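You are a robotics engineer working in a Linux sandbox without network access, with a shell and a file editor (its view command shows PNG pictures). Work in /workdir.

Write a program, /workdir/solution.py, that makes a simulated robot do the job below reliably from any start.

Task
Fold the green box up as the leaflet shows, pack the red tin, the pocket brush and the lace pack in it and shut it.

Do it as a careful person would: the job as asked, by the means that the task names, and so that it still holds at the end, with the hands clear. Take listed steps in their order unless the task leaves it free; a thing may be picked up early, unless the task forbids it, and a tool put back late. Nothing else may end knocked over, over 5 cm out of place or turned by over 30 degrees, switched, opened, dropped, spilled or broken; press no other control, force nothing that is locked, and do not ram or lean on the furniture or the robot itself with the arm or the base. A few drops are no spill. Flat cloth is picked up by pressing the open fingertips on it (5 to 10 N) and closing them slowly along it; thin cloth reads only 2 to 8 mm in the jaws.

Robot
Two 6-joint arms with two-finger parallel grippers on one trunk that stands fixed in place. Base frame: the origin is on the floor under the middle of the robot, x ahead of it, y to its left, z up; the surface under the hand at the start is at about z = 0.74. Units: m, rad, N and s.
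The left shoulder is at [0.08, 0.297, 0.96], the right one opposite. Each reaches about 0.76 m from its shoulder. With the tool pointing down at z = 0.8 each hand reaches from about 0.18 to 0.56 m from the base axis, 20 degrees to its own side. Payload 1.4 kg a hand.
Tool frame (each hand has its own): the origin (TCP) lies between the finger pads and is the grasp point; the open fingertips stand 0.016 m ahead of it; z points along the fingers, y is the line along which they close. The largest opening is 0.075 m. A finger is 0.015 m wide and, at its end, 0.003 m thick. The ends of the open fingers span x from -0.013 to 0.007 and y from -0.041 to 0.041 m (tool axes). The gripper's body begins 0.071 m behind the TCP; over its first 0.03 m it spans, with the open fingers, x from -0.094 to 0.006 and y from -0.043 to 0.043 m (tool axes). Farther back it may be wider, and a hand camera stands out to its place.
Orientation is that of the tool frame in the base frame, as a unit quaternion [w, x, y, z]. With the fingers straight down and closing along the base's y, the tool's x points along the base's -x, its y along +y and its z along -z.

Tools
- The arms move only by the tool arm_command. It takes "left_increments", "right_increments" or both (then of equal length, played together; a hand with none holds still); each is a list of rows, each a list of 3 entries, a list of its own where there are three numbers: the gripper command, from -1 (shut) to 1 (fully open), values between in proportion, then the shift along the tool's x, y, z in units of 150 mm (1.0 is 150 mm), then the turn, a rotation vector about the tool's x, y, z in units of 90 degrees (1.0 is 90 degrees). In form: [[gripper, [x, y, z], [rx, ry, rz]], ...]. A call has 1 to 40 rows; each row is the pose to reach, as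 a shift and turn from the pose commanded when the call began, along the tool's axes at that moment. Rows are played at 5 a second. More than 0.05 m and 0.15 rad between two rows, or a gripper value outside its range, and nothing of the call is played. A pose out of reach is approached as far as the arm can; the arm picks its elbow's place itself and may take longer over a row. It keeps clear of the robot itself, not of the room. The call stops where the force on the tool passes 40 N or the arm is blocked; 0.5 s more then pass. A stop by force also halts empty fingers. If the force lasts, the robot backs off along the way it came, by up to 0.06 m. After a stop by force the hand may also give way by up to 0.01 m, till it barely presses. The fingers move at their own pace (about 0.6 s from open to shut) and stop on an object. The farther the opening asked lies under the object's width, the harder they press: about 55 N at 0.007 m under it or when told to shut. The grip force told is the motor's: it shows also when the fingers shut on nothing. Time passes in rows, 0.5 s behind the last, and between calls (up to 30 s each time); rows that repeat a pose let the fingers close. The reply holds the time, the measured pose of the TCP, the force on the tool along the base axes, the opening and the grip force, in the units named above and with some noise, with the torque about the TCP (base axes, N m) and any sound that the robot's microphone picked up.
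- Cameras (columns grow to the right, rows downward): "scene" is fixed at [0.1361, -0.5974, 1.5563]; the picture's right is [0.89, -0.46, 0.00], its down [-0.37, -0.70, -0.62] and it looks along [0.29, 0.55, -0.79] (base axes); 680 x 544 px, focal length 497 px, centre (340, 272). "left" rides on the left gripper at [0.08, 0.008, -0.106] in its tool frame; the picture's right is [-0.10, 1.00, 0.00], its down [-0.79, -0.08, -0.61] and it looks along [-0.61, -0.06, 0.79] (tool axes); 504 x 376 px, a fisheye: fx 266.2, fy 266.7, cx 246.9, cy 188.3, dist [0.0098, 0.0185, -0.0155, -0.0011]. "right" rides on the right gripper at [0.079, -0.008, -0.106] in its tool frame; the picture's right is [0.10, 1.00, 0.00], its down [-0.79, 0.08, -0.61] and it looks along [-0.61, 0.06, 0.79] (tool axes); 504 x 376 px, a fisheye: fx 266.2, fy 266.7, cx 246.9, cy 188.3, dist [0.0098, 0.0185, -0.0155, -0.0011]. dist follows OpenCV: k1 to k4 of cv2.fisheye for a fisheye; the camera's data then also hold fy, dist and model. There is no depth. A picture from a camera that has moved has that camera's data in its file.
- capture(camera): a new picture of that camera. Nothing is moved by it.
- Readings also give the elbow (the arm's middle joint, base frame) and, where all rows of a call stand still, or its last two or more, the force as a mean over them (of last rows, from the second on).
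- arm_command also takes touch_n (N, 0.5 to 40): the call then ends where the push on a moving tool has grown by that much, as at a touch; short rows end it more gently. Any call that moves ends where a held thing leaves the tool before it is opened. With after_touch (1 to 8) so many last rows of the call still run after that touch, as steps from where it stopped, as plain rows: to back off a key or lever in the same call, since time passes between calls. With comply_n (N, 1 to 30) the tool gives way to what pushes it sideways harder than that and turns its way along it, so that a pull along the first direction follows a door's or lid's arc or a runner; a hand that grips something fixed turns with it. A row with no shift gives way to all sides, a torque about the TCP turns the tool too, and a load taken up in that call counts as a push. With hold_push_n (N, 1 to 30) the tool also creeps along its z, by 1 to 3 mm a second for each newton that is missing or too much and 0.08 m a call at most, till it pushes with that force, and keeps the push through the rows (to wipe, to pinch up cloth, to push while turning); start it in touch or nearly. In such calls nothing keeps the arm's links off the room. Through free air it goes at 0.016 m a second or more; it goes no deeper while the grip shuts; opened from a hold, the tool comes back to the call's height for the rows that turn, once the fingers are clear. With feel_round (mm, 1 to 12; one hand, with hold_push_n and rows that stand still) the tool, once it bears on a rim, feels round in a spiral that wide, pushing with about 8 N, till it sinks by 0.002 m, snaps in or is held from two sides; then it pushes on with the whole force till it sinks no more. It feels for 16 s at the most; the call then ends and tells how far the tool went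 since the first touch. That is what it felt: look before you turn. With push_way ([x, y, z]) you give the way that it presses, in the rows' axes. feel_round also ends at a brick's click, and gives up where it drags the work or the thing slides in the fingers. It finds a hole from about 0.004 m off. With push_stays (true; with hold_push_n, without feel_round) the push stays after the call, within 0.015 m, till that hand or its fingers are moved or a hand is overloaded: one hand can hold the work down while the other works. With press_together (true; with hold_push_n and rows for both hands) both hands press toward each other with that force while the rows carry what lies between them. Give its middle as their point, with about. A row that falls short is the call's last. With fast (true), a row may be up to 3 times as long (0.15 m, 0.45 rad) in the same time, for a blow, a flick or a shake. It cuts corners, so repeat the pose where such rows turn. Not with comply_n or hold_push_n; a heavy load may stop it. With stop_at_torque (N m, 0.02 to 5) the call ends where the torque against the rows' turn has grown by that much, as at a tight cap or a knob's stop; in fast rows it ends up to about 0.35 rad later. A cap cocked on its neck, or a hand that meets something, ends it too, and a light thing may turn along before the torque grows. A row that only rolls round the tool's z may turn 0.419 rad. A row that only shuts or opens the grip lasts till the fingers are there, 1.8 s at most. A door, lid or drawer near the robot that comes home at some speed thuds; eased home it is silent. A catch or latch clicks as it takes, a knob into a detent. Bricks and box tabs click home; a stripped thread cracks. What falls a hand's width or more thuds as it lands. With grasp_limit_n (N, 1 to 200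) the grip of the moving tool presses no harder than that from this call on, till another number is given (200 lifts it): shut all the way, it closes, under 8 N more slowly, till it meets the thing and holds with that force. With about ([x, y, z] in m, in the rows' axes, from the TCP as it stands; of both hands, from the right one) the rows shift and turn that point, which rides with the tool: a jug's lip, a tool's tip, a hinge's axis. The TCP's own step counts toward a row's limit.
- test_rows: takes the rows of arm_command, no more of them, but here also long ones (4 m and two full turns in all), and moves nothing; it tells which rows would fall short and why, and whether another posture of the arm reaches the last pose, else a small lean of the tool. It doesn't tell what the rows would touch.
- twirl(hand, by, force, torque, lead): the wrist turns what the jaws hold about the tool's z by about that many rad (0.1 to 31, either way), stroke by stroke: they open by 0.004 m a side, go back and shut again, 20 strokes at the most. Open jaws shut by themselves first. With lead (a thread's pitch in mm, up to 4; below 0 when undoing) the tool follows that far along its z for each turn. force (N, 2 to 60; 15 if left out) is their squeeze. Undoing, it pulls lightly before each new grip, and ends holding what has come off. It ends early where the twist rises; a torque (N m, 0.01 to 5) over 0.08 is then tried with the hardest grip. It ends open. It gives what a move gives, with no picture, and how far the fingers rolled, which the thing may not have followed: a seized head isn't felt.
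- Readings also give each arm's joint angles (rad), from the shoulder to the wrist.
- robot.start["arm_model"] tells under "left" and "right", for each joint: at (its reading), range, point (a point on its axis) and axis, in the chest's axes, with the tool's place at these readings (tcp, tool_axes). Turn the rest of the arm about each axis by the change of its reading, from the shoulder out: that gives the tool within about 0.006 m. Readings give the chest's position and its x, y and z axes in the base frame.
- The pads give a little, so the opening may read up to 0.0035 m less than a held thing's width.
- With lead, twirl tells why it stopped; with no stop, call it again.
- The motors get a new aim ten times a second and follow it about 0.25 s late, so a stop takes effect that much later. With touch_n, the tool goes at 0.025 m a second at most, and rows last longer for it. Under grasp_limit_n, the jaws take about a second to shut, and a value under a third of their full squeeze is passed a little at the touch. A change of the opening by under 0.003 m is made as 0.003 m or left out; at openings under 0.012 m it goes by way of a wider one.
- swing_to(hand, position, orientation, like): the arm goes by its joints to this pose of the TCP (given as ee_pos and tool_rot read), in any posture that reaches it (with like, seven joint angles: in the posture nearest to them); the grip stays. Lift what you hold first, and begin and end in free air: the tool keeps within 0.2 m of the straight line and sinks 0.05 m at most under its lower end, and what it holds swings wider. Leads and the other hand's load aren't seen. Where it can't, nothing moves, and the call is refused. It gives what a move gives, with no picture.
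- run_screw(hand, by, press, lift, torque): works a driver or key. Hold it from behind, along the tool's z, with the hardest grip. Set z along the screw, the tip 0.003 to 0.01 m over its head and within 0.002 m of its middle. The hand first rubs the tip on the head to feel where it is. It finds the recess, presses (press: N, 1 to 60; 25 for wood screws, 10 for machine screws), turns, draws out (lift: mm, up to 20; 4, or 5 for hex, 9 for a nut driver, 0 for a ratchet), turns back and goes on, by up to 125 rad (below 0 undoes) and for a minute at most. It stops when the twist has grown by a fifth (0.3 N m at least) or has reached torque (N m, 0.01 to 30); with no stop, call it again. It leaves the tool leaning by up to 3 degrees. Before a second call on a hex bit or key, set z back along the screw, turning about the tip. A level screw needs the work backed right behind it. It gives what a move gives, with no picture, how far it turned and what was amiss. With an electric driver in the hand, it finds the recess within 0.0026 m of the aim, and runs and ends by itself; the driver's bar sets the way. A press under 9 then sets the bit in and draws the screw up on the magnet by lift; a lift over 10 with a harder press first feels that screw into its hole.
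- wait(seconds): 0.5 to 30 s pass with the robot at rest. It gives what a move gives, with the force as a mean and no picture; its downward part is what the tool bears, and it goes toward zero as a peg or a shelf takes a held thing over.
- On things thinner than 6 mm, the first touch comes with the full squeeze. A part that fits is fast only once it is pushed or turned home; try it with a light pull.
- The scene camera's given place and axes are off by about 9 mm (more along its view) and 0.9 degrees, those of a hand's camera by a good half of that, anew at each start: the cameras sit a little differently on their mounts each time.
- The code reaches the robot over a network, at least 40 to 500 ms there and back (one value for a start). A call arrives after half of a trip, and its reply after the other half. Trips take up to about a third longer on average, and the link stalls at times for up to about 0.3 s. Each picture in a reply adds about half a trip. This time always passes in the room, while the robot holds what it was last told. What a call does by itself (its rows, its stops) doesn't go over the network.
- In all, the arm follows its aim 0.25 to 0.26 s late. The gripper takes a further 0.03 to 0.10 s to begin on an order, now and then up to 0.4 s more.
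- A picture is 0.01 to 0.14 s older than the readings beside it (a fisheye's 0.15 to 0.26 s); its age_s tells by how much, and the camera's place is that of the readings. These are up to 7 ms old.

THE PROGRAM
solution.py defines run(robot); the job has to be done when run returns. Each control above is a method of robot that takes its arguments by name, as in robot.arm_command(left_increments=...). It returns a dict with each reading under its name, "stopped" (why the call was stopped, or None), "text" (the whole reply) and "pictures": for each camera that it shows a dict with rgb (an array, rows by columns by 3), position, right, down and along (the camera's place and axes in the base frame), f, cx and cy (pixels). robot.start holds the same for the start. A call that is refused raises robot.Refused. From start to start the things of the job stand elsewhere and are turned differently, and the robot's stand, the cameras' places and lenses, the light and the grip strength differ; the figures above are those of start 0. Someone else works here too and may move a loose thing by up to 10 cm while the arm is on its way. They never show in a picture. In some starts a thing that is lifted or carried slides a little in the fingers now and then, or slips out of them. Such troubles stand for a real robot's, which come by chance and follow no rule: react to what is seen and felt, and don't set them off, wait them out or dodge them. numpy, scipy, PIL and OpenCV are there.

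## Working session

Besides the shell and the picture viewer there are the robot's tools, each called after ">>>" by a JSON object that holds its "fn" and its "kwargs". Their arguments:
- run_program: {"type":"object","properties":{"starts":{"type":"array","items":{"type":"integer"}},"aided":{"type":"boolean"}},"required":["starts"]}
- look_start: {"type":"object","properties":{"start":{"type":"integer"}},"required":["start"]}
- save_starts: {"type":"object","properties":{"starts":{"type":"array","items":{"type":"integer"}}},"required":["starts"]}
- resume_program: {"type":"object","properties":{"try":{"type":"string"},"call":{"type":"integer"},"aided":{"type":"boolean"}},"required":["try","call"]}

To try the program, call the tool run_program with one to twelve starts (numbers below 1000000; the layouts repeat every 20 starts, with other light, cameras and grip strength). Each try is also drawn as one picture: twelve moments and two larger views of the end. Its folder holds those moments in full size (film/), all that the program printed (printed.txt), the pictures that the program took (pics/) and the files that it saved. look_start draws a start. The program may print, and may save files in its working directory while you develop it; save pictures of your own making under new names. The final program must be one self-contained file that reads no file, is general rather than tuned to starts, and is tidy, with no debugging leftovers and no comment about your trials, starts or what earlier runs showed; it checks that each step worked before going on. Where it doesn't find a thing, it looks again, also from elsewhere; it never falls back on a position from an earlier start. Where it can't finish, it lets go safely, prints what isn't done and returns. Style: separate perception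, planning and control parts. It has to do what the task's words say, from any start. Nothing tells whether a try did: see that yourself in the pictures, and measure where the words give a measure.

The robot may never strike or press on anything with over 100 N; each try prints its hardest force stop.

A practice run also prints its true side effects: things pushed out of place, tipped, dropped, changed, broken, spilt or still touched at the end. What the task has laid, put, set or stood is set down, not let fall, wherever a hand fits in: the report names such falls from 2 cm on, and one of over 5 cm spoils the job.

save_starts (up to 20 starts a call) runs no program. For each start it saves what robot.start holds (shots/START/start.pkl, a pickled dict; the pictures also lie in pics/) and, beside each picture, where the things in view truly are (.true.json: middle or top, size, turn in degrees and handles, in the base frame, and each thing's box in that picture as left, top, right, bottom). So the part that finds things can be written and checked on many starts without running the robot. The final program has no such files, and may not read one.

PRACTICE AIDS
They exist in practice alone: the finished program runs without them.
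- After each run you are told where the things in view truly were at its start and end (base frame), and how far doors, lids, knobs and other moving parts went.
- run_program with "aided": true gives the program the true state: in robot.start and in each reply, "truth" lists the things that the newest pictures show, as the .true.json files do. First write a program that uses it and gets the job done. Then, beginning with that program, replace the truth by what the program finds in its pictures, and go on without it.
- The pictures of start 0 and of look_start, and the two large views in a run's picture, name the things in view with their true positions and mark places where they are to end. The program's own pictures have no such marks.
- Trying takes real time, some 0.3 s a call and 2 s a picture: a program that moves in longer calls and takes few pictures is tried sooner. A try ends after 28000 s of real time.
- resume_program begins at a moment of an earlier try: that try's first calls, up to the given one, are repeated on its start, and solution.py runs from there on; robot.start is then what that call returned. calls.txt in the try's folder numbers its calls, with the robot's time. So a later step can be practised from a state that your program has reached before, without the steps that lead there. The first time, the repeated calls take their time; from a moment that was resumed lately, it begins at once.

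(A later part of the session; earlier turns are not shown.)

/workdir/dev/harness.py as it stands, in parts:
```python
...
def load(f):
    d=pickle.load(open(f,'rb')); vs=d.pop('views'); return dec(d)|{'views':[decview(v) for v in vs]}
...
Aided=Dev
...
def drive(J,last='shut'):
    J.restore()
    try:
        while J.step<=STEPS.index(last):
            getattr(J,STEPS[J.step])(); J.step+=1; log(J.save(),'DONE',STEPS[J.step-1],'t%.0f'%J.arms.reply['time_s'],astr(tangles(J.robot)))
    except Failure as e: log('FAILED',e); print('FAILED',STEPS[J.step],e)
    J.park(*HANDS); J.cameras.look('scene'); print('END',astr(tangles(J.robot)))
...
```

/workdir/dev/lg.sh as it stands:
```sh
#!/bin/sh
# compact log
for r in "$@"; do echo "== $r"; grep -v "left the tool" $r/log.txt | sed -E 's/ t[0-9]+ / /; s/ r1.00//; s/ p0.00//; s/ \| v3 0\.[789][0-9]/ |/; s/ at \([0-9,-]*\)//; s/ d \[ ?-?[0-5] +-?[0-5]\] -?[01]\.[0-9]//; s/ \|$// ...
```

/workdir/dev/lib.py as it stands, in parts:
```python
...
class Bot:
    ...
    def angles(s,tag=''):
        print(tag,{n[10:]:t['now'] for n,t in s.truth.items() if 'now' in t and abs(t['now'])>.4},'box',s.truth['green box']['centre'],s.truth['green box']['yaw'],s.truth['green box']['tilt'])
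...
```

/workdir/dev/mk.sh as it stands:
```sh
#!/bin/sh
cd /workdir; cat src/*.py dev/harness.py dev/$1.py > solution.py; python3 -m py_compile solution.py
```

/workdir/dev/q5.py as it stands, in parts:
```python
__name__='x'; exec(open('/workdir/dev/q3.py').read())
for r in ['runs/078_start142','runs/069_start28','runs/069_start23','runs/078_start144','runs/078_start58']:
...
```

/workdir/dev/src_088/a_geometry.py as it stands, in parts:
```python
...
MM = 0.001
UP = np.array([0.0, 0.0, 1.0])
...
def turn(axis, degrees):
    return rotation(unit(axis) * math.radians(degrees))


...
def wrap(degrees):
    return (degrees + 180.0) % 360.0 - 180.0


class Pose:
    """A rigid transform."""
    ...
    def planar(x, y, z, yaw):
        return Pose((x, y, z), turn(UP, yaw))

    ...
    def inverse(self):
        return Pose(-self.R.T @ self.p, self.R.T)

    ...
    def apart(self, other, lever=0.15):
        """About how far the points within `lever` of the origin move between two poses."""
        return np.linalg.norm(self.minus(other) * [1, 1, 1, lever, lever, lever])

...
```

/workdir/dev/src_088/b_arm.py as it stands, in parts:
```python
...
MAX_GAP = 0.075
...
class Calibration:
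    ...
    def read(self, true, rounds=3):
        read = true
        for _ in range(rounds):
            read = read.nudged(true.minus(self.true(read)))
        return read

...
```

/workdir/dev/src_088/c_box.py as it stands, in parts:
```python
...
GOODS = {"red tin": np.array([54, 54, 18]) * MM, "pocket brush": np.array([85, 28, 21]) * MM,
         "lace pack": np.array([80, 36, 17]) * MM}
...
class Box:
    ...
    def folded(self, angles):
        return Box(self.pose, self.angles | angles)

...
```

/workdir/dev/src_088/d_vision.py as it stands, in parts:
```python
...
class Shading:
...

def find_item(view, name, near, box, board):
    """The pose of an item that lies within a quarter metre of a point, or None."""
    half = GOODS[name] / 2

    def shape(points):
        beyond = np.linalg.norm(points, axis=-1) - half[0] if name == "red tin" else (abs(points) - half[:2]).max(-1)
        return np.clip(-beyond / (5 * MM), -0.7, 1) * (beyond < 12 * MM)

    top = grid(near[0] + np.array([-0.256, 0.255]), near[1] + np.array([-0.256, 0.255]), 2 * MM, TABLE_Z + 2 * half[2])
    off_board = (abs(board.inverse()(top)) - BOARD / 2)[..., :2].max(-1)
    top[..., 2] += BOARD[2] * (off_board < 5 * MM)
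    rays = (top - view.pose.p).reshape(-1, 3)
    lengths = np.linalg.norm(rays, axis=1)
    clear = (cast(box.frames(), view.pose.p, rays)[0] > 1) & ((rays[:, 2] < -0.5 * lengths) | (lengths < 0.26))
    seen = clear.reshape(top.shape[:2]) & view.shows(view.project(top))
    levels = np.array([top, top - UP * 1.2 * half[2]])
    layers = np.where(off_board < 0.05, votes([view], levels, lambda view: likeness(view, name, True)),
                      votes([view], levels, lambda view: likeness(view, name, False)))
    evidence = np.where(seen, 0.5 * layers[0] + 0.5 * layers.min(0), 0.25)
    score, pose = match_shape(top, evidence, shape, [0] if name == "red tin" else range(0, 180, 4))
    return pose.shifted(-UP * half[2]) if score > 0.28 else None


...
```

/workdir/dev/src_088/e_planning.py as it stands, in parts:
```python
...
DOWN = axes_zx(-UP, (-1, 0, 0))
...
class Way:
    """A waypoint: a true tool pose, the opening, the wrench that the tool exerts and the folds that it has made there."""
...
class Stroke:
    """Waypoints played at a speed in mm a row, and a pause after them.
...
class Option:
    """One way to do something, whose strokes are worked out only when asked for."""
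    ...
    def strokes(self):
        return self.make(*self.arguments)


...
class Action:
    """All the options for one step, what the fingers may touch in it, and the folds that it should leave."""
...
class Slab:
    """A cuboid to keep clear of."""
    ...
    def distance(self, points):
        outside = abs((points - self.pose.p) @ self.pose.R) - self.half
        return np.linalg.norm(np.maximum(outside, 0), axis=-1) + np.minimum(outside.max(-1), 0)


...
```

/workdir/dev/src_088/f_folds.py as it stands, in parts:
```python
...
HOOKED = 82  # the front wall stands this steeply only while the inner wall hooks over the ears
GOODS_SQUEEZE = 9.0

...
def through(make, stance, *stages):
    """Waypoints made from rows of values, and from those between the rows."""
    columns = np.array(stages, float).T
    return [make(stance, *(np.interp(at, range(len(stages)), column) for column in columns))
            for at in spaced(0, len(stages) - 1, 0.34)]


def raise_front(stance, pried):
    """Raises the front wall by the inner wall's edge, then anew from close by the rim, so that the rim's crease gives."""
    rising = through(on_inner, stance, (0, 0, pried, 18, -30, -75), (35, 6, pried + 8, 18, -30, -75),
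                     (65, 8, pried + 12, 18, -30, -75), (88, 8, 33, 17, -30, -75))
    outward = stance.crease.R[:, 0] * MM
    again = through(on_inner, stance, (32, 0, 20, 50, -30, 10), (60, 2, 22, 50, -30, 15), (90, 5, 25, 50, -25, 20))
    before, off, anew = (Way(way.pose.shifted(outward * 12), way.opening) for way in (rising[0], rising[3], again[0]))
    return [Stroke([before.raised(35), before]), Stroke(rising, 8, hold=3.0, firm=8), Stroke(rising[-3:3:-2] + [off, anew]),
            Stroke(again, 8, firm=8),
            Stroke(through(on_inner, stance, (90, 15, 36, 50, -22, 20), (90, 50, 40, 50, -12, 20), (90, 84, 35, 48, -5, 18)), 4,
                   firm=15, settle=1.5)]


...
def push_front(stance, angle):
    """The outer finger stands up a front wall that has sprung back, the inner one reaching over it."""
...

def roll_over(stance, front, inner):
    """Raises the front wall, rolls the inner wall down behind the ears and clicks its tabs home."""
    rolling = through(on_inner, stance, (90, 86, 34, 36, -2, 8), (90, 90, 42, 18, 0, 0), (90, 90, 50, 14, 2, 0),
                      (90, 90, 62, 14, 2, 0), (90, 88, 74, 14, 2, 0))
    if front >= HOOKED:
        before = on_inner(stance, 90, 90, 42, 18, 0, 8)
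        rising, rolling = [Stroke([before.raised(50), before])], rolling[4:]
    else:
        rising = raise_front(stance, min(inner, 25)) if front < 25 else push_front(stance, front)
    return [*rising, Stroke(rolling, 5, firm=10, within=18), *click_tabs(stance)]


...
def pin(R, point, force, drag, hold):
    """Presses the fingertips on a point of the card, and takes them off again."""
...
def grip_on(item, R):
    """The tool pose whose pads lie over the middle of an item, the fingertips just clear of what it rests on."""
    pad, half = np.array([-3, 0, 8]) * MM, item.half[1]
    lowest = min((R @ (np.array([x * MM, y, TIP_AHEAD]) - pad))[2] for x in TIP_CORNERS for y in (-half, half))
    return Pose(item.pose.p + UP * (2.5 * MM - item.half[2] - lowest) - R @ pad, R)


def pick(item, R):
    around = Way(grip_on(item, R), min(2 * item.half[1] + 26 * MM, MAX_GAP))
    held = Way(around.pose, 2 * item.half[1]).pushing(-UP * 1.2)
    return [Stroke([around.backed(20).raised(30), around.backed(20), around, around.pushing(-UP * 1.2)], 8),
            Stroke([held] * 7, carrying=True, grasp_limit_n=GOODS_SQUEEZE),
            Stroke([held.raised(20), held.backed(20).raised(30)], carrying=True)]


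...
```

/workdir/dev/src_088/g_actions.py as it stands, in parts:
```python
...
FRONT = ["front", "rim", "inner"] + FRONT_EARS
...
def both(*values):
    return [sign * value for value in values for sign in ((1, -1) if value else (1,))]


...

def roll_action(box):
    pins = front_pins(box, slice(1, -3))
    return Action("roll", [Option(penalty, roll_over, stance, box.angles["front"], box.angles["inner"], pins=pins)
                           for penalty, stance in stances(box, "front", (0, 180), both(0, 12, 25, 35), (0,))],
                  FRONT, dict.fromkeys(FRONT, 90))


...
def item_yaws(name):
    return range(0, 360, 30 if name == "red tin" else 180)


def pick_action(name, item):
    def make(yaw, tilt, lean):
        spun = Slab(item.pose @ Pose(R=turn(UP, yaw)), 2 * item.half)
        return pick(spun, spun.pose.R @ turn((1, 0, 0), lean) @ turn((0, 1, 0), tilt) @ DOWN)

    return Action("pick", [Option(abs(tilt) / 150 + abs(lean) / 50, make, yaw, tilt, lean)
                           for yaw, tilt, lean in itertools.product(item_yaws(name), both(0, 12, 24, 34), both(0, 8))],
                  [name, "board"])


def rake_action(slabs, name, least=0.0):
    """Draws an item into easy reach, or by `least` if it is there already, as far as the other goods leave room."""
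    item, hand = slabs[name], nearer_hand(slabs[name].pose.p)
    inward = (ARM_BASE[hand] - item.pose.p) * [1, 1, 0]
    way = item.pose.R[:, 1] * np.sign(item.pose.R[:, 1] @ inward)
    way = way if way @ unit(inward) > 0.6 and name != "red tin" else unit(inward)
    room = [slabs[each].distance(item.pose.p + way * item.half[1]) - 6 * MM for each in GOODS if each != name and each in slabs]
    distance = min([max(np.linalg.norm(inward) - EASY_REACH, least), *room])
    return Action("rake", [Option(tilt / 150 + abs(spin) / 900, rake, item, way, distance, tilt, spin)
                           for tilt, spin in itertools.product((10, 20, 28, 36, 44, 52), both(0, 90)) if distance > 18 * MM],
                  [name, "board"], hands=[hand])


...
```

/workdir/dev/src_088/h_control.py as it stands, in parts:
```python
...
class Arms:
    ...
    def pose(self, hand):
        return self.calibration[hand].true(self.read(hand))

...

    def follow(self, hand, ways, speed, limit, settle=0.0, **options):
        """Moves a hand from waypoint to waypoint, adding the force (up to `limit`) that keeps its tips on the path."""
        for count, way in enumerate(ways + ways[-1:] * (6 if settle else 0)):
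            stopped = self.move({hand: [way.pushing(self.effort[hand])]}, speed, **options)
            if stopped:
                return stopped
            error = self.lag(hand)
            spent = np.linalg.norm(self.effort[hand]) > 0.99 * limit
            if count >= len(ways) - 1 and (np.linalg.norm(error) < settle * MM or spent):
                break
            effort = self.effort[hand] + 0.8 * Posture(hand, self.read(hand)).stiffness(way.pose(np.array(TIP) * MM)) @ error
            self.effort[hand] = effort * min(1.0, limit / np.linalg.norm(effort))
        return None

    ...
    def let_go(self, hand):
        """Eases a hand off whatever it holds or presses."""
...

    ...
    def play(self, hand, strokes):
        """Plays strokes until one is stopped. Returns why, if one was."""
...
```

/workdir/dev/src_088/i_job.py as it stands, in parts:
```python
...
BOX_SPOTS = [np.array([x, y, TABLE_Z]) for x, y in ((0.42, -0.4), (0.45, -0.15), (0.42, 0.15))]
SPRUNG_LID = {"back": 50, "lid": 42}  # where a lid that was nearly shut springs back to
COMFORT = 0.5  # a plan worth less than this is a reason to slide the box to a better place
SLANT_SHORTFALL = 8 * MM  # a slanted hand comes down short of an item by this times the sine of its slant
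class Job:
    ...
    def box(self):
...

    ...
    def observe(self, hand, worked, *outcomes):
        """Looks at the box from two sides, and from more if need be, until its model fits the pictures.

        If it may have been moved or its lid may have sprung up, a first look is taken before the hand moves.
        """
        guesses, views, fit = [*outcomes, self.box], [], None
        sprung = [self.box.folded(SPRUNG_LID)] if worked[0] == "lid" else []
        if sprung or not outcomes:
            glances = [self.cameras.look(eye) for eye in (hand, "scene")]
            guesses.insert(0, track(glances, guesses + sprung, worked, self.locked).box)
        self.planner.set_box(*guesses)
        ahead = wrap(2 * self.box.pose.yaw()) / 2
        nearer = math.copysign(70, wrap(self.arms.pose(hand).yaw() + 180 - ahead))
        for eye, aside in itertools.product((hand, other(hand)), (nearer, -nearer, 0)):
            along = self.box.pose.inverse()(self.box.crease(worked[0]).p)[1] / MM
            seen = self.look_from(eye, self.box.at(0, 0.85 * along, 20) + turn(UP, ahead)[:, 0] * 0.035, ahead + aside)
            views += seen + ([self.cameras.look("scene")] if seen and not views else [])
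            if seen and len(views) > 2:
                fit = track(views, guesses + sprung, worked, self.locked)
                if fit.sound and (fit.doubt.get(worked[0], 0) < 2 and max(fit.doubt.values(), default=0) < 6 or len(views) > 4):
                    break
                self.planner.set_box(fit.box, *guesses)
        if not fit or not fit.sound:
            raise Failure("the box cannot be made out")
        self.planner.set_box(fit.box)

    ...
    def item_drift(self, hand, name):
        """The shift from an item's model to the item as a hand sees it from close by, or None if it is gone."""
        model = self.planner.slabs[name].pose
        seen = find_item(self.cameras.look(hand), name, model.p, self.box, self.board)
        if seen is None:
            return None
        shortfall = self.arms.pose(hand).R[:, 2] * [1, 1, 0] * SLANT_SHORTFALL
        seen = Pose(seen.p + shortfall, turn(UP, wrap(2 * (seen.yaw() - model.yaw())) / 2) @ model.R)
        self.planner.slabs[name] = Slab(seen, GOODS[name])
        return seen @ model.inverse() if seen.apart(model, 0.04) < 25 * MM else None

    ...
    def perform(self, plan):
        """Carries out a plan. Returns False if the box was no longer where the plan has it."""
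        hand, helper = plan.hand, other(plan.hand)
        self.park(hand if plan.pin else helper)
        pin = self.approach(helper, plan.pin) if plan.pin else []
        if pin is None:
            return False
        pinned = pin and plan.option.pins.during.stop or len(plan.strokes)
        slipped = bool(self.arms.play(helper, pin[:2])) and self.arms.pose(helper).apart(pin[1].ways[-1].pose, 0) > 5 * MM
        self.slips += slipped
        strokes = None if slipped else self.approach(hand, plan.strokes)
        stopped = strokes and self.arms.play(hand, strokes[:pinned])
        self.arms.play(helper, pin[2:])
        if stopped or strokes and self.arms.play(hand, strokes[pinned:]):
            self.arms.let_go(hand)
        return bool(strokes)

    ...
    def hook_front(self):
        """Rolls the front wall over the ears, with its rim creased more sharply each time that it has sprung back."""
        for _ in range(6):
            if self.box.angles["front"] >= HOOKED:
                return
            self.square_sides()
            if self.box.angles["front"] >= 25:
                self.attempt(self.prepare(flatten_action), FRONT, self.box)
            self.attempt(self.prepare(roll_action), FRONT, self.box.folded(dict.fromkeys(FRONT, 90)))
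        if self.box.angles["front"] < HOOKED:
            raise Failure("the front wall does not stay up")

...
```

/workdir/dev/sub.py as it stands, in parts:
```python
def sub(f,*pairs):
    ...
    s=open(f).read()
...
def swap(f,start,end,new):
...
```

View /tmp/m.png

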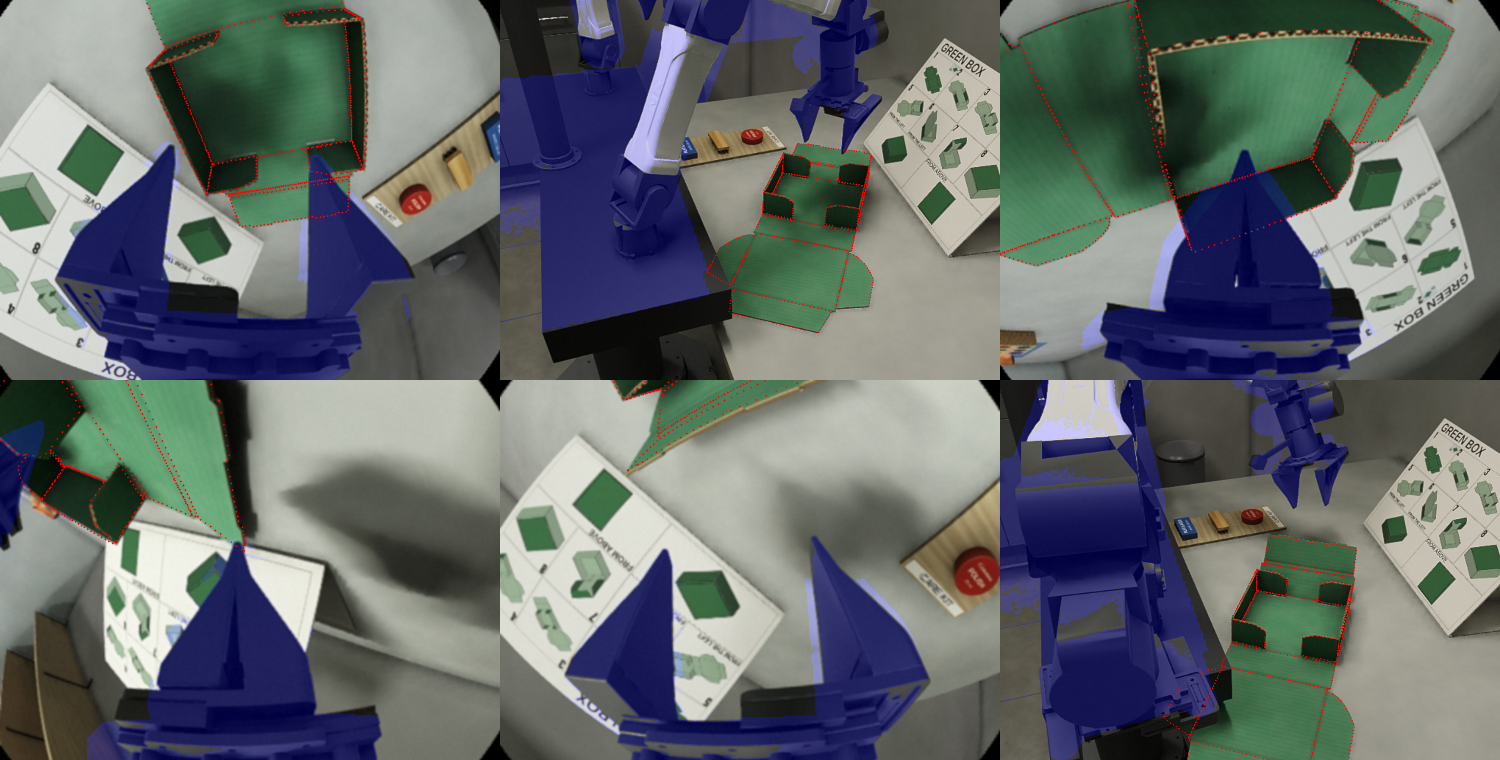

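```bash
cd /workdir && cat dev/sub.py && cat > /tmp/e.py <<'EOF'
import sys; sys.path.insert(0,'/workdir/dev')
from sub import *
sub('f_folds','''(60, 2, 22, 50, -30, 15), (90, 5, 25, 50, -25, 20))''','''(60, 2, 22, 50, -30, 15), (90, 5, 25, 50, -30, 22))
    breaking = through(on_inner, stance, (90, 15, 36, 50, -30, 22), (90, 50, 40, 50, -28, 22), (90, 84, 35, 48, -25, 18))''')
sub('f_folds','''            Stroke(again, 8, firm=8),
            Stroke(through(on_inner, stance, (90, 15, 36, 50, -22, 20), (90, 50, 40, 50, -12, 20), (90, 84, 35, 48, -5, 18)), 4,
                   firm=15, settle=1.5)]''','''            Stroke(again, 8, firm=8), Stroke(breaking, 4, firm=15, settle=1.5)]''')
sub('f_folds','''def roll_over(stance, front, inner):
    """Raises the front wall, rolls the inner wall down behind the ears and clicks its tabs home."""
    rolling = through(on_inner, stance, (90, 86, 34, 36, -2, 8), (90, 90, 42, 18, 0, 0), (90, 90, 50, 14, 2, 0),''',
'''def roll_over(stance, front, curl):
    """Raises the front wall, rolls the inner wall down behind the ears and clicks its tabs home."""
    rolling = through(on_inner, stance, (90, 86, 34, 36, -22, 12), (90, 90, 42, 18, -10, 5), (90, 90, 50, 14, 2, 0),''')
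sub('f_folds','''raise_front(stance, min(inner, 25)) if front < 25 else push_front(stance, front)''','''raise_front(stance, min(curl, 25)) if curl < CURLED else push_front(stance, front)''')
sub('f_folds','''GOODS_SQUEEZE''','''CURLED = 50  # from this angle between the front wall and the inner wall on, the rim's crease has given
GOODS_SQUEEZE''') if False else None
EOF
python3 /tmp/e.py; sed -i 's/^GOODS_SQUEEZE = 9.0/CURLED = 50  # the rim and the inner wall together keep this much of a fold only once the rim'"'"'s crease has given\nGOODS_SQUEEZE = 9.0/' src/f_folds.py; sed -n '208,246p' src/d_vision.py
```

```text
def sub(f,*pairs):
    f=f if '/' in f else '/workdir/src/'+f
    s=open(f).read()
    for a,b in pairs:
        assert a in s,(f,a)
        s=s.replace(a,b)
    open(f,'w').write(s)
def swap(f,start,end,new):
    f=f if '/' in f else '/workdir/src/'+f
    s=open(f).read(); i=s.index(start); j=s.index(end,i+1) if end else len(s)
    open(f,'w').write(s[:i]+new+s[j:])
class Fit:
    """Adjusts a box (and, a little, the cameras) until its outline lies on the edges in the views."""

    def __init__(self, views, box, slide, hinges=None, reaches=(16, 10, 6, 4, 3), tip=1e-4):
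        hinges = hinges or {}
        self.views, self.free = [copy.copy(view) for view in views], list(hinges)
        spread = np.r_[slide, slide, tip / 10, tip, tip, slide * 8, np.radians(list(hinges.values())),
                       np.repeat([view.doubt for view in views], 3)]
        own = 6 + len(hinges)
        x = np.zeros(len(spread))

        def apply():
            self.box = Box(box.pose.nudged(x[:6]), box.angles | {
                name: box.angles[name] + math.degrees(change) for name, change in zip(hinges, x[6:own])})
            for k, view in enumerate(self.views):
                view.pose = views[k].pose.nudged(x[own + 6 * k:own + 6 * k + 6])

        apply()
        for reach in reaches:
            self.outlines = [Outline(view, self.box, reach) for view in self.views]
            noise = max(reach / 5, 0.5)
            for _ in range(3):
                self.information, gradient, self.errors = np.diag(spread ** -2.0), x / spread ** 2, []
                for k, outline in enumerate(self.outlines):
                    error, by_box, by_camera = outline.linearise(self.box, self.free)
                    slopes = np.zeros((len(error), len(x)))
                    slopes[:, :own], slopes[:, own + 6 * k:own + 6 * k + 6] = by_box, by_camera
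                    weighted = slopes.T / (2 * noise * (1 + (error / noise) ** 2)) ** 2
                    self.information += weighted @ slopes
                    gradient += weighted @ error
                    self.errors.append(error)
                x = x - np.linalg.solve(self.information, gradient)
                apply()
        self.covariance = np.linalg.inv(self.information)
        self.doubt = dict(zip(hinges, np.degrees(np.sqrt(np.diag(self.covariance)[6:own]))))
        self.matched = sum(np.sum(abs(error) < 1.5) for error in self.errors)
        self.expected = sum(outline.expected for outline in self.outlines)
        self.sound = self.matched > max(0.58 * self.expected, 80)
Traceback (most recent call last):
  File "/tmp/e.py", line 3, in <module>
    sub('f_folds','''(60, 2, 22, 50, -30, 15), (90, 5, 25, 50, -25, 20))''','''(60, 2, 22, 50, -30, 15), (90, 5, 25, 50, -30, 22))
    ~~~^^^^^^^^^^^^^^^^^^^^^^^^^^^^^^^^^^^^^^^^^^^^^^^^^^^^^^^^^^^^^^^^^^^^^^^^^^^^^^^^^^^^^^^^^^^^^^^^^^^^^^^^^^^^^^^^^^^^^^^^^^^
  File "/workdir/dev/sub.py", line 3, in sub
    s=open(f).read()
      ~~~~^^^
FileNotFoundError: [Errno 2] No such file or directory: '/workdir/src/f_folds'
```

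```bash
cd /workdir && cat > /tmp/e.py <<'EOF'
import sys; sys.path.insert(0,'/workdir/dev')
from sub import *
sub('f_folds.py',('''(60, 2, 22, 50, -30, 15), (90, 5, 25, 50, -25, 20))''','''(60, 2, 22, 50, -30, 15), (90, 5, 25, 50, -30, 22))
    breaking = through(on_inner, stance, (90, 15, 36, 50, -30, 22), (90, 50, 40, 50, -28, 22), (90, 84, 35, 48, -25, 18))'''),
('''            Stroke(again, 8, firm=8),
            Stroke(through(on_inner, stance, (90, 15, 36, 50, -22, 20), (90, 50, 40, 50, -12, 20), (90, 84, 35, 48, -5, 18)), 4,
                   firm=15, settle=1.5)]''','''            Stroke(again, 8, firm=8), Stroke(breaking, 4, firm=15, settle=1.5, or_past=True)]'''),
('''def roll_over(stance, front, inner):
    """Raises the front wall, rolls the inner wall down behind the ears and clicks its tabs home."""
    rolling = through(on_inner, stance, (90, 86, 34, 36, -2, 8), (90, 90, 42, 18, 0, 0), (90, 90, 50, 14, 2, 0),''',
'''def roll_over(stance, front, curl):
    """Raises the front wall, rolls the inner wall down behind the ears and clicks its tabs home."""
    rolling = through(on_inner, stance, (90, 86, 34, 36, -22, 12), (90, 90, 42, 18, -10, 5), (90, 90, 50, 14, 2, 0),'''),
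('''raise_front(stance, min(inner, 25)) if front < 25 else push_front(stance, front)''','''raise_front(stance, min(curl, 25)) if curl < CURLED or front < 25 else push_front(stance, front)'''))
sub('h_control.py',('''limit, settle=0.0, **options):
        """Moves a hand from waypoint to waypoint, adding the force (up to `limit`) that keeps its tips on the path."""''','''limit, settle=0.0, or_past=False, **options):
        """Moves a hand from waypoint to waypoint, adding the force (up to `limit`) that keeps its tips on the path.

        It dwells on the last waypoint until the tips are within `settle` mm of it, `or_past` it.
        """'''),
('''            spent = np.linalg.norm(self.effort[hand]) > 0.99 * limit
            if count >= len(ways) - 1 and (np.linalg.norm(error) < settle * MM or spent):''','''            spent, past = np.linalg.norm(self.effort[hand]) > 0.99 * limit, or_past and error @ self.effort[hand] < 0
            if count >= len(ways) - 1 and (np.linalg.norm(error) < settle * MM or spent or past):'''))
sub('g_actions.py',('''def roll_action(box):''','''def curl(box):
    return box.angles["rim"] + box.angles["inner"]


def roll_action(box):'''),('''box.angles["front"], box.angles["inner"], pins=pins)''','''box.angles["front"], curl(box), pins=pins)'''))
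sub('i_job.py',('''SPRUNG_LID = {"back": 50, "lid": 42}  # where a lid that was nearly shut springs back to
''','''# What a lid that was nearly shut and a front wall that was nearly rolled spring back to.
SPRUNG = {"lid": [{"back": 50, "lid": 42}],
          "front": [{"front": 51, "rim": rim, "inner": inner} for rim, inner in ((1, 17), (45, 38), (38, 70))]}
'''),
('''        sprung = [self.box.folded(SPRUNG_LID)] if worked[0] == "lid" else []
''','''        sprung = [self.box.folded(folds) for folds in SPRUNG.get(worked[0], ())]
'''),('or its lid may have sprung up','or have sprung open'),
('''        self.arms.play(helper, pin[2:])
        if stopped or strokes and self.arms.play(hand, strokes[pinned:]):''','''        if stopped:
            self.arms.let_go(hand)
        self.arms.play(helper, pin[2:])
        if strokes and not stopped and self.arms.play(hand, strokes[pinned:]):'''),
('''        """Rolls the front wall over the ears, with its rim creased more sharply each time that it has sprung back."""
        for _ in range(6):''','''        """Rolls the front wall over the ears. If the rim's crease lags behind the inner wall's, it is sharpened first."""
        for count in range(6):'''),
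('''            if self.box.angles["front"] >= 25:''','''            if self.box.angles["front"] >= 25 and curl(self.box) >= (100 if count < 2 else CURLED):'''))
EOF
python3 /tmp/e.py; grep -n CURLED src/*.py | cut -c1-120; cat dev/tr2.py; cat dev/trall.sh
```

```text
src/f_folds.py:7:CURLED = 50  # the rim and the inner wall together keep this much of a fold only once the rim's crease 
src/f_folds.py:244:        rising = raise_front(stance, min(curl, 25)) if curl < CURLED or front < 25 else push_front(st
src/i_job.py:326:            if self.box.angles["front"] >= 25 and curl(self.box) >= (100 if count < 2 else CURLED):
exec(open('/workdir/dev/all.py').read())
for a in sys.argv[1:]:
    d=load('/workdir/runs/%s.pkl'%a); tb=d['truth']['green box']; T=Box(Pose.planar(*tb['centre'][:2],.74,tb['yaw']).nudged(d['off']),d['prev'].angles|{k:v for k,v in d['true'].items() if k not in d['fixed']})
    print(a,'true',pstr(T.pose),astr(T.angles,d['prev'].angles),'prev',pstr(d['prev'].pose),[v.name[0] for v in d['views']])
    for N in (3,len(d['views'])):
        V=d['views'][:N]; F=Fit(V,T,.008,dict.fromkeys(LID,3)); print(' truefit %d/%d'%(F.matched,F.expected),['%d/%d'%((abs(e)<1.5).sum(),o.expected) for o,e in zip(F.outlines,F.errors)])
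        print('  search',[pstr(search_box(V,g).pose) for g in (d['box'],d['prev'])],end=' ')
        t=time.time(); F=_track(V,[d['box'],d['prev']],d['hinges'],d['fixed']); print('track',pstr(F.box.pose),astr(F.box.angles,T.angles),'%d/%d %.0fs'%(F.matched,F.expected,time.time()-t))
cd /workdir; (python3 dev/tr.py $1 046_start0 046_start14 > /tmp/a.txt 2>&1 &  python3 dev/tr.py $1 049_start1 049_start6 049_start10 049_start11 > /tmp/b.txt 2>&1; wait); cat /tmp/a.txt /tmp/b.txt
```

```bash
cd /workdir && cat dev/all.py; cat > dev/tr3.py <<'EOF'
exec(open('/workdir/dev/all.py').read())
for r in sys.argv[1:]:
  for f in sorted(glob.glob('/workdir/runs/%s/obs*.pkl'%r)):
    d=pickle.load(open(f,'rb'))
    if d['hinges'][0]!='front': continue
    d=load(f); G=[d['box'],d['prev']]+[d['prev'].folded(x) for x in SPRUNG['front']]
    t=time.time(); F=_track(d['views'],G,d['hinges'],d['fixed']); a=lambda A:'%.0f/%.0f/%.0f'%tuple(A[k] for k in FRONT[:3])
    print(f[14:],d['tag'][:8],'true',a(d['true']),'old',a(d['fit'].angles),'new',a(F.box.angles),'%.2f v%d %.0fs'%(F.matched/F.expected,len(d['views']),time.time()-t))
EOF
(python3 dev/tr3.py 088_start172 088_start179 088_start161 088_start171 > /tmp/a.txt 2>&1 & python3 dev/tr3.py 078_start142 087_start142 088_start167 088_start168 088_start175 > /tmp/b.txt 2>&1; wait); cat /tmp/a.txt /tmp/b.txt
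```

```text
import glob
for f in sorted(glob.glob('/workdir/src/*.py'))+['/workdir/dev/harness.py']: exec(compile(open(f).read(),f,'exec'))
def offline(ck=None,cls=None,start=9):
    class R: start=None; Refused=Exception
    R.start=pickle.load(open('/workdir/shots/%d/start.pkl'%start,'rb')); J=(cls or Aided)(R())
    if ck is not None: J.restore(max(glob.glob('/workdir/ck/%s*'%ck),key=os.path.getmtime))
    return J
088_start172/obs048.pkl roll l r true 52/46/37 old 77/103/0 new 52/44/39 0.83 v7 2s
088_start179/obs050.pkl roll l r true 51/1/16 old 44/-0/35 new 52/-2/19 0.79 v3 10s
088_start179/obs055.pkl flatten  true 51/1/15 old 53/-13/29 new 53/-13/29 0.81 v4 13s
088_start179/obs060.pkl roll l r true 51/1/16 old 53/-17/32 new 53/-17/32 0.82 v4 13s
088_start179/obs065.pkl flatten  true 23/2/88 old 11/68/24 new 19/40/52 0.85 v3 1s
088_start179/obs070.pkl roll l r true 23/2/88 old 14/64/31 new 14/64/31 0.82 v3 1s
088_start179/obs073.pkl roll l r true 21/5/89 old 18/37/59 new 48/12/29 0.72 v5 1s
088_start179/obs076.pkl roll l r true 16/7/89 old 13/30/68 new 13/30/68 0.83 v4 1s
088_start179/obs079.pkl roll l r true 16/7/91 old 14/25/75 new 14/25/75 0.83 v5 18s
088_start161/obs043.pkl roll l r true 90/81/98 old 88/93/90 new 88/93/90 0.82 v5 1s
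088_start161/obs045.pkl seat r r true 90/94/86 old 88/96/90 new 88/96/90 0.82 v5 1s
088_start171/obs046.pkl roll l r true 90/78/101 old 89/93/90 new 89/93/90 0.87 v5 1s
088_start171/obs048.pkl seat r r true 90/92/87 old 88/97/90 new 88/97/90 0.93 v5 1s
078_start142/obs048.pkl roll l r true 52/20/39 old 52/13/47 new 51/31/28 0.79 v3 1s
087_start142/obs056.pkl flatten  true 47/47/71 old 48/47/72 new 48/47/72 0.84 v5 1s
087_start142/obs063.pkl roll l r true 90/74/105 old 89/94/90 new 89/94/90 0.89 v5 1s
088_start167/obs052.pkl roll l r true 90/80/99 old 88/90/90 new 88/90/90 0.85 v5 1s
088_start167/obs054.pkl seat r r true 90/89/90 old 89/90/90 new 89/90/90 0.90 v5 1s
088_start168/obs054.pkl roll l r true 90/80/99 old 87/97/89 new 87/97/89 0.90 v5 1s
088_start168/obs056.pkl seat r r true 90/94/85 old 89/99/88 new 89/99/88 0.94 v5 1s
088_start175/obs042.pkl roll l r true 90/80/99 old 89/95/91 new 89/95/91 0.90 v5 1s
088_start175/obs044.pkl seat r r true 90/94/85 old 89/99/88 new 89/99/88 0.91 v5 1s
```

```bash
cd /workdir && cat > /tmp/e.py <<'EOF'
import sys; sys.path.insert(0,'/workdir/dev')
from sub import *
sub('f_folds.py',('CURLED = 50','CURLED = 70'),('''def pick(item, R):
    around = Way(grip_on(item, R), min(2 * item.half[1] + 26 * MM, MAX_GAP))''','''def pick(item, R, slack):
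    around = Way(grip_on(item, R), min(2 * (item.half[1] + slack * MM), MAX_GAP))'''))
swap('g_actions.py','def pick_action','def rake_action','''def pick_action(slabs, name):
    """Where other goods lie close by, the jaws open less, and may nudge them."""
    def make(yaw, tilt, lean):
        R = spun[yaw].pose.R @ turn((1, 0, 0), lean) @ turn((0, 1, 0), tilt) @ DOWN
        return pick(spun[yaw], R, max(rooms[yaw] / 2 - 2, 5))

    def room(item):
        flanks = item.pose(np.array([(x * MM, y, 0) for x in both(8) for y in both(item.half[1])]))
        return np.clip(min([np.inf] + [slab.distance(flanks).min() / MM for slab in other_goods(slabs, name)]), 0, 30)

    spun = {yaw: Slab(slabs[name].pose @ Pose(R=turn(UP, yaw)), 2 * slabs[name].half) for yaw in item_yaws(name)}
    rooms = {yaw: room(item) for yaw, item in spun.items()}
    return Action("pick", [Option(abs(tilt) / 150 + abs(lean) / 50 + (30 - rooms[yaw]) / 80, make, yaw, tilt, lean)
                           for yaw, tilt, lean in itertools.product(spun, both(0, 12, 24, 34), both(0, 8))],
                  [*GOODS, "board"])


''')
sub('g_actions.py',('''def pick_action(slabs''','''def other_goods(slabs, name):
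    return [slabs[each] for each in GOODS if each != name and each in slabs]


def pick_action(slabs'''),
('''[slabs[each].distance(item.pose.p + way * item.half[1]) - 6 * MM for each in GOODS if each != name and each in slabs]''','''[slab.distance(item.pose.p + way * item.half[1]) - 6 * MM for slab in other_goods(slabs, name)]'''),
('pick_action(name, item)','pick_action(planner.slabs, name)'))
sub('d_vision.py',('''def find_item(view, name, near, box, board):
    """The pose of an item that lies within a quarter metre of a point, or None."""''','''def find_item(view, name, near, box, board, believed=None):
    """The pose of an item within a quarter metre of a point, or None. What is out of sight is taken to be as `believed`."""'''),
('''    evidence = np.where(seen, 0.5 * layers[0] + 0.5 * layers.min(0), 0.25)''','''    unseen = 0.25 + 0.6 * (shape(believed.inverse()(top)[..., :2]) > 0) if believed else 0.25
    evidence = np.where(seen, 0.5 * layers[0] + 0.5 * layers.min(0), unseen)'''))
sub('i_job.py',('name, model.p, self.box, self.board)','name, model.p, self.box, self.board, model)'))
EOF
python3 /tmp/e.py; cat > dev/g4.py <<'EOF'
exec(open('/workdir/dev/all.py').read())
for r in sorted(glob.glob('/workdir/runs/0[78]8_*')):
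  out=[]
  for f in sorted(glob.glob(r+'/gap*.pkl'))[:4]+sorted(glob.glob(r+'/gap*.pkl'))[9:10]:
    d=load(f); g=[x for x in sorted(glob.glob(r+'/goo*.pkl')) if x[-7:]<f[-7:]][-1]; p=load(g)['slabs']
    n=[k for k in GOODS if k in p and k in d['slabs'] and p[k].pose.apart(d['slabs'][k].pose)>1e-6]
    if not n: continue
    n=n[0]; m=p[n].pose; t=d['truth'][n]; T=Pose.planar(*t['centre'],t['yaw'])
    s=''
    for b in (None,m):
        q=find_item(d['views'][0],n,m.p,d['box'],d['board'],b); e=m.inverse()(q.p)*1000; s+=' (%.0f,%.0f,%.0f)'%(e[0],e[1],0 if n=='red tin' else wrap(2*(q.yaw()-T.yaw()))/2)
    out.append(n[0]+s)
  print(r[-3:],' | '.join(out))
EOF
python3 dev/g4.py
```

```text
142 
143 r (22,18,0) (22,18,0) | r (-2,0,0) (-2,0,0) | p (-2,-2,4) (-2,-2,4) | l (-4,-2,4) (-4,-2,4)
144 r (-4,0,0) (-4,0,0) | p (2,-1,1) (2,-1,1) | l (4,-1,1) (4,-1,1)
150 r (2,2,0) (2,2,0) | p (-1,-1,-3) (-1,-1,-3) | l (-4,-2,1) (-4,-2,1)
t57 r (4,2,0) (4,2,0) | r (0,0,0) (0,0,0) | p (3,-3,1) (3,-3,1) | l (4,-3,-3) (4,-3,-3)
t58 r (2,4,0) (2,4,0) | p (-4,-2,-2) (-4,-2,-2) | l (-2,-2,2) (-2,-2,2)
161 r (0,4,0) (0,4,0) | p (-3,-2,-1) (-3,-2,-1) | l (0,-0,-1) (0,-0,-1) | l (2,1,1) (2,1,1)
162 r (2,4,0) (2,4,0) | p (2,-1,-2) (2,-1,-2) | l (4,-1,-2) (4,-1,-2)
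165 r (-2,0,0) (-2,0,0) | p (-1,-2,-2) (-1,-2,-2) | p (10,-1,-9) (10,-1,-9) | l (-1,-2,-2) (-1,-2,-2)
167 r (-4,4,0) (-4,4,0) | p (-2,1,-2) (-2,1,-2) | l (-1,-2,-2) (-1,-2,-2)
168 r (-4,2,0) (-4,2,0) | p (0,-2,2) (-1,-2,2) | p (-10,-0,-1) (-10,-0,-1) | l (2,-1,-2) (0,-2,-2)
169 r (0,2,0) (0,2,0) | p (20,0,3) (2,0,3) | p (22,0,3) (0,0,3) | p (20,0,3) (0,0,3) | l (4,-2,5) (2,0,5)
171 r (-2,2,0) (-2,2,0) | p (0,-0,-3) (0,-0,-3) | l (3,-4,1) (3,-4,1)
172 
175 r (-2,4,0) (-2,4,0) | p (2,-0,-2) (2,-0,-2) | l (3,1,2) (3,1,2)
176 r (-4,0,0) (-4,0,0) | p (-6,-3,-1) (-6,-3,-1) | l (3,-4,-1) (3,-4,-1)
179 
```

```bash
cd /workdir && for r in 078_start57 078_start143 088_start161 088_start165 088_start168; do echo -n "$r: "; sh dev/lg.sh runs/$r | tr ';' '\n' | awk '/DONE raise_back/{p=1;next} p' | grep -v heard | sed 's/np.float64//; s/  */ /g' | cut -c1-90 | tr '\n' ';'; echo; done; cat > dev/r9.py <<'EOF'
def run(robot): drive(Aided(robot),'pack')
EOF
sh dev/mk.sh x1
```

```text
078_start57: 769 o71 goods red tin [-273. -280.4 17. ] 0; transfer rake left 0.55 ((0.039319131568313785), 52, -90); item drift 10;779 o73 goods red tin [-240.8 -287.4 17. ] 0; transfer pick left 0.74 (0, -34, 0); item drift 4;797 o76 goods red tin [-42.4 -12.3 9. ] 0;802 o77 goods pocket brush [-192. -261. 18.5] 0; transfer pick left 0.64 (180, -24, 8); item drift 4;820 o80 goods pocket brush [28.5 34.3 10.5] 0;825 o81 goods lace pack [-114.9 -239.3 16.5] 0; transfer pick left 0.68 (180, -24, 8); item drift 4;843 o84 goods lace pack [ 27.7 -21.7 8.5] 0;844 DONE pack fr90 ri94 in85 ba39 fl73 s+91 fe+90 be+88 w+95 s-90 fe-90 be-89 w-94;860 o86 drag r#0: | v3 0.66;921 o89 shut r p0.26#41 pin ~3: ba86 li93 fl90 be+90 w+90 w-90 | v5 0.85 d [-1 6] -0.0;922 DONE shut fr90 ri94 in85 ba88 li92 fl88 s+90 fe+90 be+90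 w+94 s-90 fe-90 be-90 w-94;;
078_start143: 904 o85 goods red tin [-161.1 -456. 17. ] 0; transfer pick left 0.84 (0, -24, 0); item drift None;911 o87 goods red tin [-185.4 -475.3 17. ] 0; transfer pick left 0.84 (0, -24, 0); item drift 1;929 o90 goods red tin [-44.1 8. 9. ] 0;934 o91 goods pocket brush [ -78.9 -441.9 18.5] 0; transfer pick left 0.92 (0, -12, 0); item drift 3;952 o94 goods pocket brush [31.2 35. 10.5] 0;957 o95 goods lace pack [ 0.4 -425.9 16.5] 0; transfer pick left 0.68 (0, -24, 8); item drift 3;975 o98 goods lace pack [ 30.9 -18.6 8.5] 0;976 DONE pack fr90 ri92 in87 ba39 fl73 s+90 fe+90 be+88 w+94 s-90 fe-90 be-89 w-95;992 o100 drag r p0.06#1 ~3: w-95;1056 o103 shut r p0.31#49 pin ~4 ~3: ba86 li94 fl56 be+90 w+90 w-90 TRUE fl86 | v5 0.78 d ;1057 DONE shut fr90 ri92 in87 ba88 li94 fl86 s+90 fe+90 be+90 w+93 s-90 fe-90 be-90 w-94;;
088_start161: 780 o72 goods red tin [-102. -311.6 17. ] 0; transfer pick left 0.84 (0, -24, 0); item drift 5;798 o75 goods red tin [-42.1 9.3 9. ] 0;803 o76 goods pocket brush [-179.2 -280.5 18.5] 0; transfer pick left 0.56 (0, -34, -8); item drift 3;821 o79 goods pocket brush [31.6 36.6 10.5] 0;826 o80 goods lace pack [-250.7 -244.9 16.5] 0; transfer rake left 0.61 ((0.09582485683428843), 44, 90); item drift 6;836 o82 goods lace pack [-191. -270.8 16.5] 0; transfer rake left 0.76 ((0.032280455706251265), 36, 0); item drift 4;846 o84 goods lace pack [-165.9 -282.3 16.5] 0; transfer pick left 0.68 (0, -24, -8); item drift 5;864 o87 goods lace pack [ 31.4 -21.9 8.5] 0;865 DONE pack fr90 ri94 in86 ba40 fl73 s+90 fe+90 be+89 w+92 s-90 fe-90 be-89 w-93;881 o89 drag r#0: ;945 o92 shut r r0.97 p0.26#41 pin ~4 ~5: ba86 li93 fl90 w+90 w-90 | v5 0.83;946 DONE shut fr90 ri94 in86 ba88 li91 fl88 s+90 fe+90 be+90 w+92 s-90 fe-90 be-90 w-93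;;
088_start165: 817 o75 goods red tin [-188.2 -203.6 17. ] 0; transfer pick left 0.81 (330, -24, 0); item drift 2;835 o78 goods red tin [-45.2 7.9 9. ] 0;840 o79 goods pocket brush [-136. -270.6 18.5] 0; transfer pick left 0.79 (0, 0, -8); item drift 3;861 o82 goods pocket brush [-138.6 -226.8 18.5] 80; transfer pick left 0.76 (0, -12, -8); item drift 14;880 o85 goods pocket brush [29.5 35.6 10.5] 80;885 o86 goods lace pack [ -82.4 -329.4 16.5] 0; transfer pick left 0.76 (0, -12, 8); item drift 1;903 o89 goods lace pack [ 25.1 -23.2 8.5] 0;904 DONE pack fr90 ri94 in86 ba39 fl73 s+91 fe+90 be+89 w+94 s-90 fe-90 be-89 w-97;920 o91 drag r#0: ba38 | v3 0.68;984 o94 shut r p0.26#41 pin: ba86 li93 fl90 w+90 w-90 TRUE w-96 | v5 0.79;985 DONE shut fr90 ri94 in86 ba88 li92 fl88 s+90 fe+90 be+90 w+94 s-90 fe-90 be-90 w-96;;
088_start168: 867 o81 goods red tin [-124.7 -369.2 17. ] 0; transfer pick left 0.84 (0, -24, 0); item drift 2;885 o84 goods red tin [-44. 8.1 9. ] 0;890 o85 goods pocket brush [-205.6 -355.3 18.5] 0; transfer rake left 0.77 ((0.01826304774492249), 20, 90); item drift 5;900 o87 goods pocket brush [-190. -359.9 18.5] 0; transfer pick left 0.64 (0, -24, -8); item drift 7;918 o90 goods pocket brush [26.7 35.1 10.5] 0;923 o91 goods lace pack [-279.3 -336.4 16.5] 0; transfer rake left 0.61 ((0.09315409346948345), 44, 90); item drift 8;934 o93 goods lace pack [-209.6 -357.5 16.5] 0; transfer rake left 0.77 ((0.022144611362021505), 20, 90); item drift 7;944 o95 goods lace pack [-193.9 -363.9 16.5] 0; transfer pick left 0.68 (0, -24, -8); item drift 4;962 o98 goods lace pack [ 25.6 -22.2 8.5] 0;963 DONE pack fr90 ri94 in85 ba39 fl73 s+91 fe+90 be+89 w+93 s-90 fe-90 be-89 w-96;979 o100 drag r#0: w-97 TRUE fl73;1044 o103 shut r p0.39#51 pin: ba86 li93 fl90 w+90 w-90 | v5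 0.78 d [2 6] 1.0;1045 DONE shut fr90 ri94 in85 ba88 li92 fl88 s+90 fe+90 be+90 w+93 s-90 fe-90 be-90 w-96;;
```

>>> {"fn": "resume_program", "kwargs": {"try": "088_start169", "call": 797, "aided": true}}

```text
start 169: the program ran to its end; ended at 1954 s after 155 calls; force stops 0; side effects: none; picture: runs/090_start169/film.png
truly, at the start (base frame, m): green box middle [0.337, -0.175, 0.741], turned 155.0 degrees; red tin middle [0.486, 0.283, 0.757], turned 175.0 degrees; green box inside top [0.337, -0.177, 0.743], turned 155.0 degrees; pocket brush middle [0.478, 0.198, 0.758], turned 175.0 degrees; lace pack middle [0.471, 0.119, 0.756], turned 175.0 degrees; green box front wall middle [0.385, -0.075, 0.741], turned to -0.0 degrees (shut 90.0, open 0.0); green box left side middle [0.446, -0.227, 0.741], turned to -0.0 degrees (shut 90.0, open 0.0); green box wall top middle [0.399, -0.046, 0.741], turned to -0.0 degrees (shut 90.0, open 0.0); green box back wall middle [0.29, -0.275, 0.741], turned to -0.0 degrees (shut 90.0, open 0.0); green box right side middle [0.229, -0.123, 0.741], turned to -0.0 degrees (shut 90.0, open 0.0); green box left front ear middle [0.493, -0.13, 0.741], turned to -0.0 degrees (shut 90.0, open 0.0); green box inner wall middle [0.413, -0.017, 0.741], turned to -0.0 degrees (shut 90.0, open 0.0); green box right front ear middle [0.275, -0.026, 0.741], turned to -0.0 degrees (shut 90.0, open 0.0); green box left back ear middle [0.4, -0.324, 0.741], turned to 0.0 degrees (shut 90.0, open 0.0); green box right back ear middle [0.182, -0.221, 0.741], turned to 0.0 degrees (shut 90.0, open 0.0); green box lid middle [0.244, -0.371, 0.741], turned to 0.0 degrees (shut 90.0, open 0.0)
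truly, at the end (base frame, m): green box middle [0.38, -0.097, 0.741], turned -174.0 degrees; goods board middle [0.479, 0.208, 0.744], turned 175.0 degrees
truly, parts that move: green box front wall turns from 90 (shut) to 0 (open) degrees: -0 at the start, -1.6 to 90.9 on the way, 89.5 at the end; green box left side turns from 90 (shut) to 0 (open) degrees: -0 at the start, -0 to 149 on the way, 89.8 at the end; green box wall top turns from 90 (shut) to 0 (open) degrees: -0 at the start, -4 to 97.3 on the way, 94.2 at the end; green box back wall turns from 90 (shut) to 0 (open) degrees: -0 at the start, -0.8 to 90.4 on the way, 87.8 at the end; green box right side turns from 90 (shut) to 0 (open) degrees: -0 at the start, -0 to 159.1 on the way, 90.2 at the end; green box left front ear turns from 90 (shut) to 0 (open) degrees: -0 at the start, -30.9 to 151.8 on the way, 89.6 at the end; green box inner wall turns from 90 (shut) to 0 (open) degrees: -0 at the start, -0 to 110.1 on the way, 85.1 at the end; green box right front ear turns from 90 (shut) to 0 (open) degrees: -0 at the start, -66.3 to 149.4 on the way, 89.6 at the end
END fr90 ri94 in85 ba88 li92 fl88 s+90 fe+90 be+90 w+95 s-90 fe-90 be-90 w-95
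```

```bash
cd /workdir && sh dev/lg.sh runs/090_start169
```

```text
== runs/090_start169
808 o75 goods red tin [-103.8 -389.3   17. ] 0;  transfer pick left 0.84 (0, 0, 8);  item drift 5;827 o78 goods red tin [-43.7   7.3   9. ] 0;832 o79 goods pocket brush [ -89.3 -276.8   18.5] 0;  transfer pick left 0.77 (0, -12, 0);  item drift 2;850 o82 goods pocket brush [29.1 34.1 10.5] 0;855 o83 goods lace pack [ -94.9 -227.    16.5] 0;  transfer pick left 0.68 (0, -24, 8);  item drift 2;873 o86 goods lace pack [ 24.2 -22.    8.5] 0;874 DONE pack fr90 ri95 in85 ba39 fl73 s+91 fe+90 be+88 w+95 s-90 fe-90 be-89 w-95;890 o88 drag r#0: ;949 o91 shut r p0.26#41 pin ~3: ba86 li93 fl90 be+90 w+90 be-90 w-90 | v5 0.84;950 DONE shut fr90 ri94 in85 ba88 li92 fl88 s+90 fe+90 be+90 w+95 s-90 fe-90 be-90 w-95;
```

```bash
cd /workdir && sh dev/mk.sh r8
```

```text
(no output)
```

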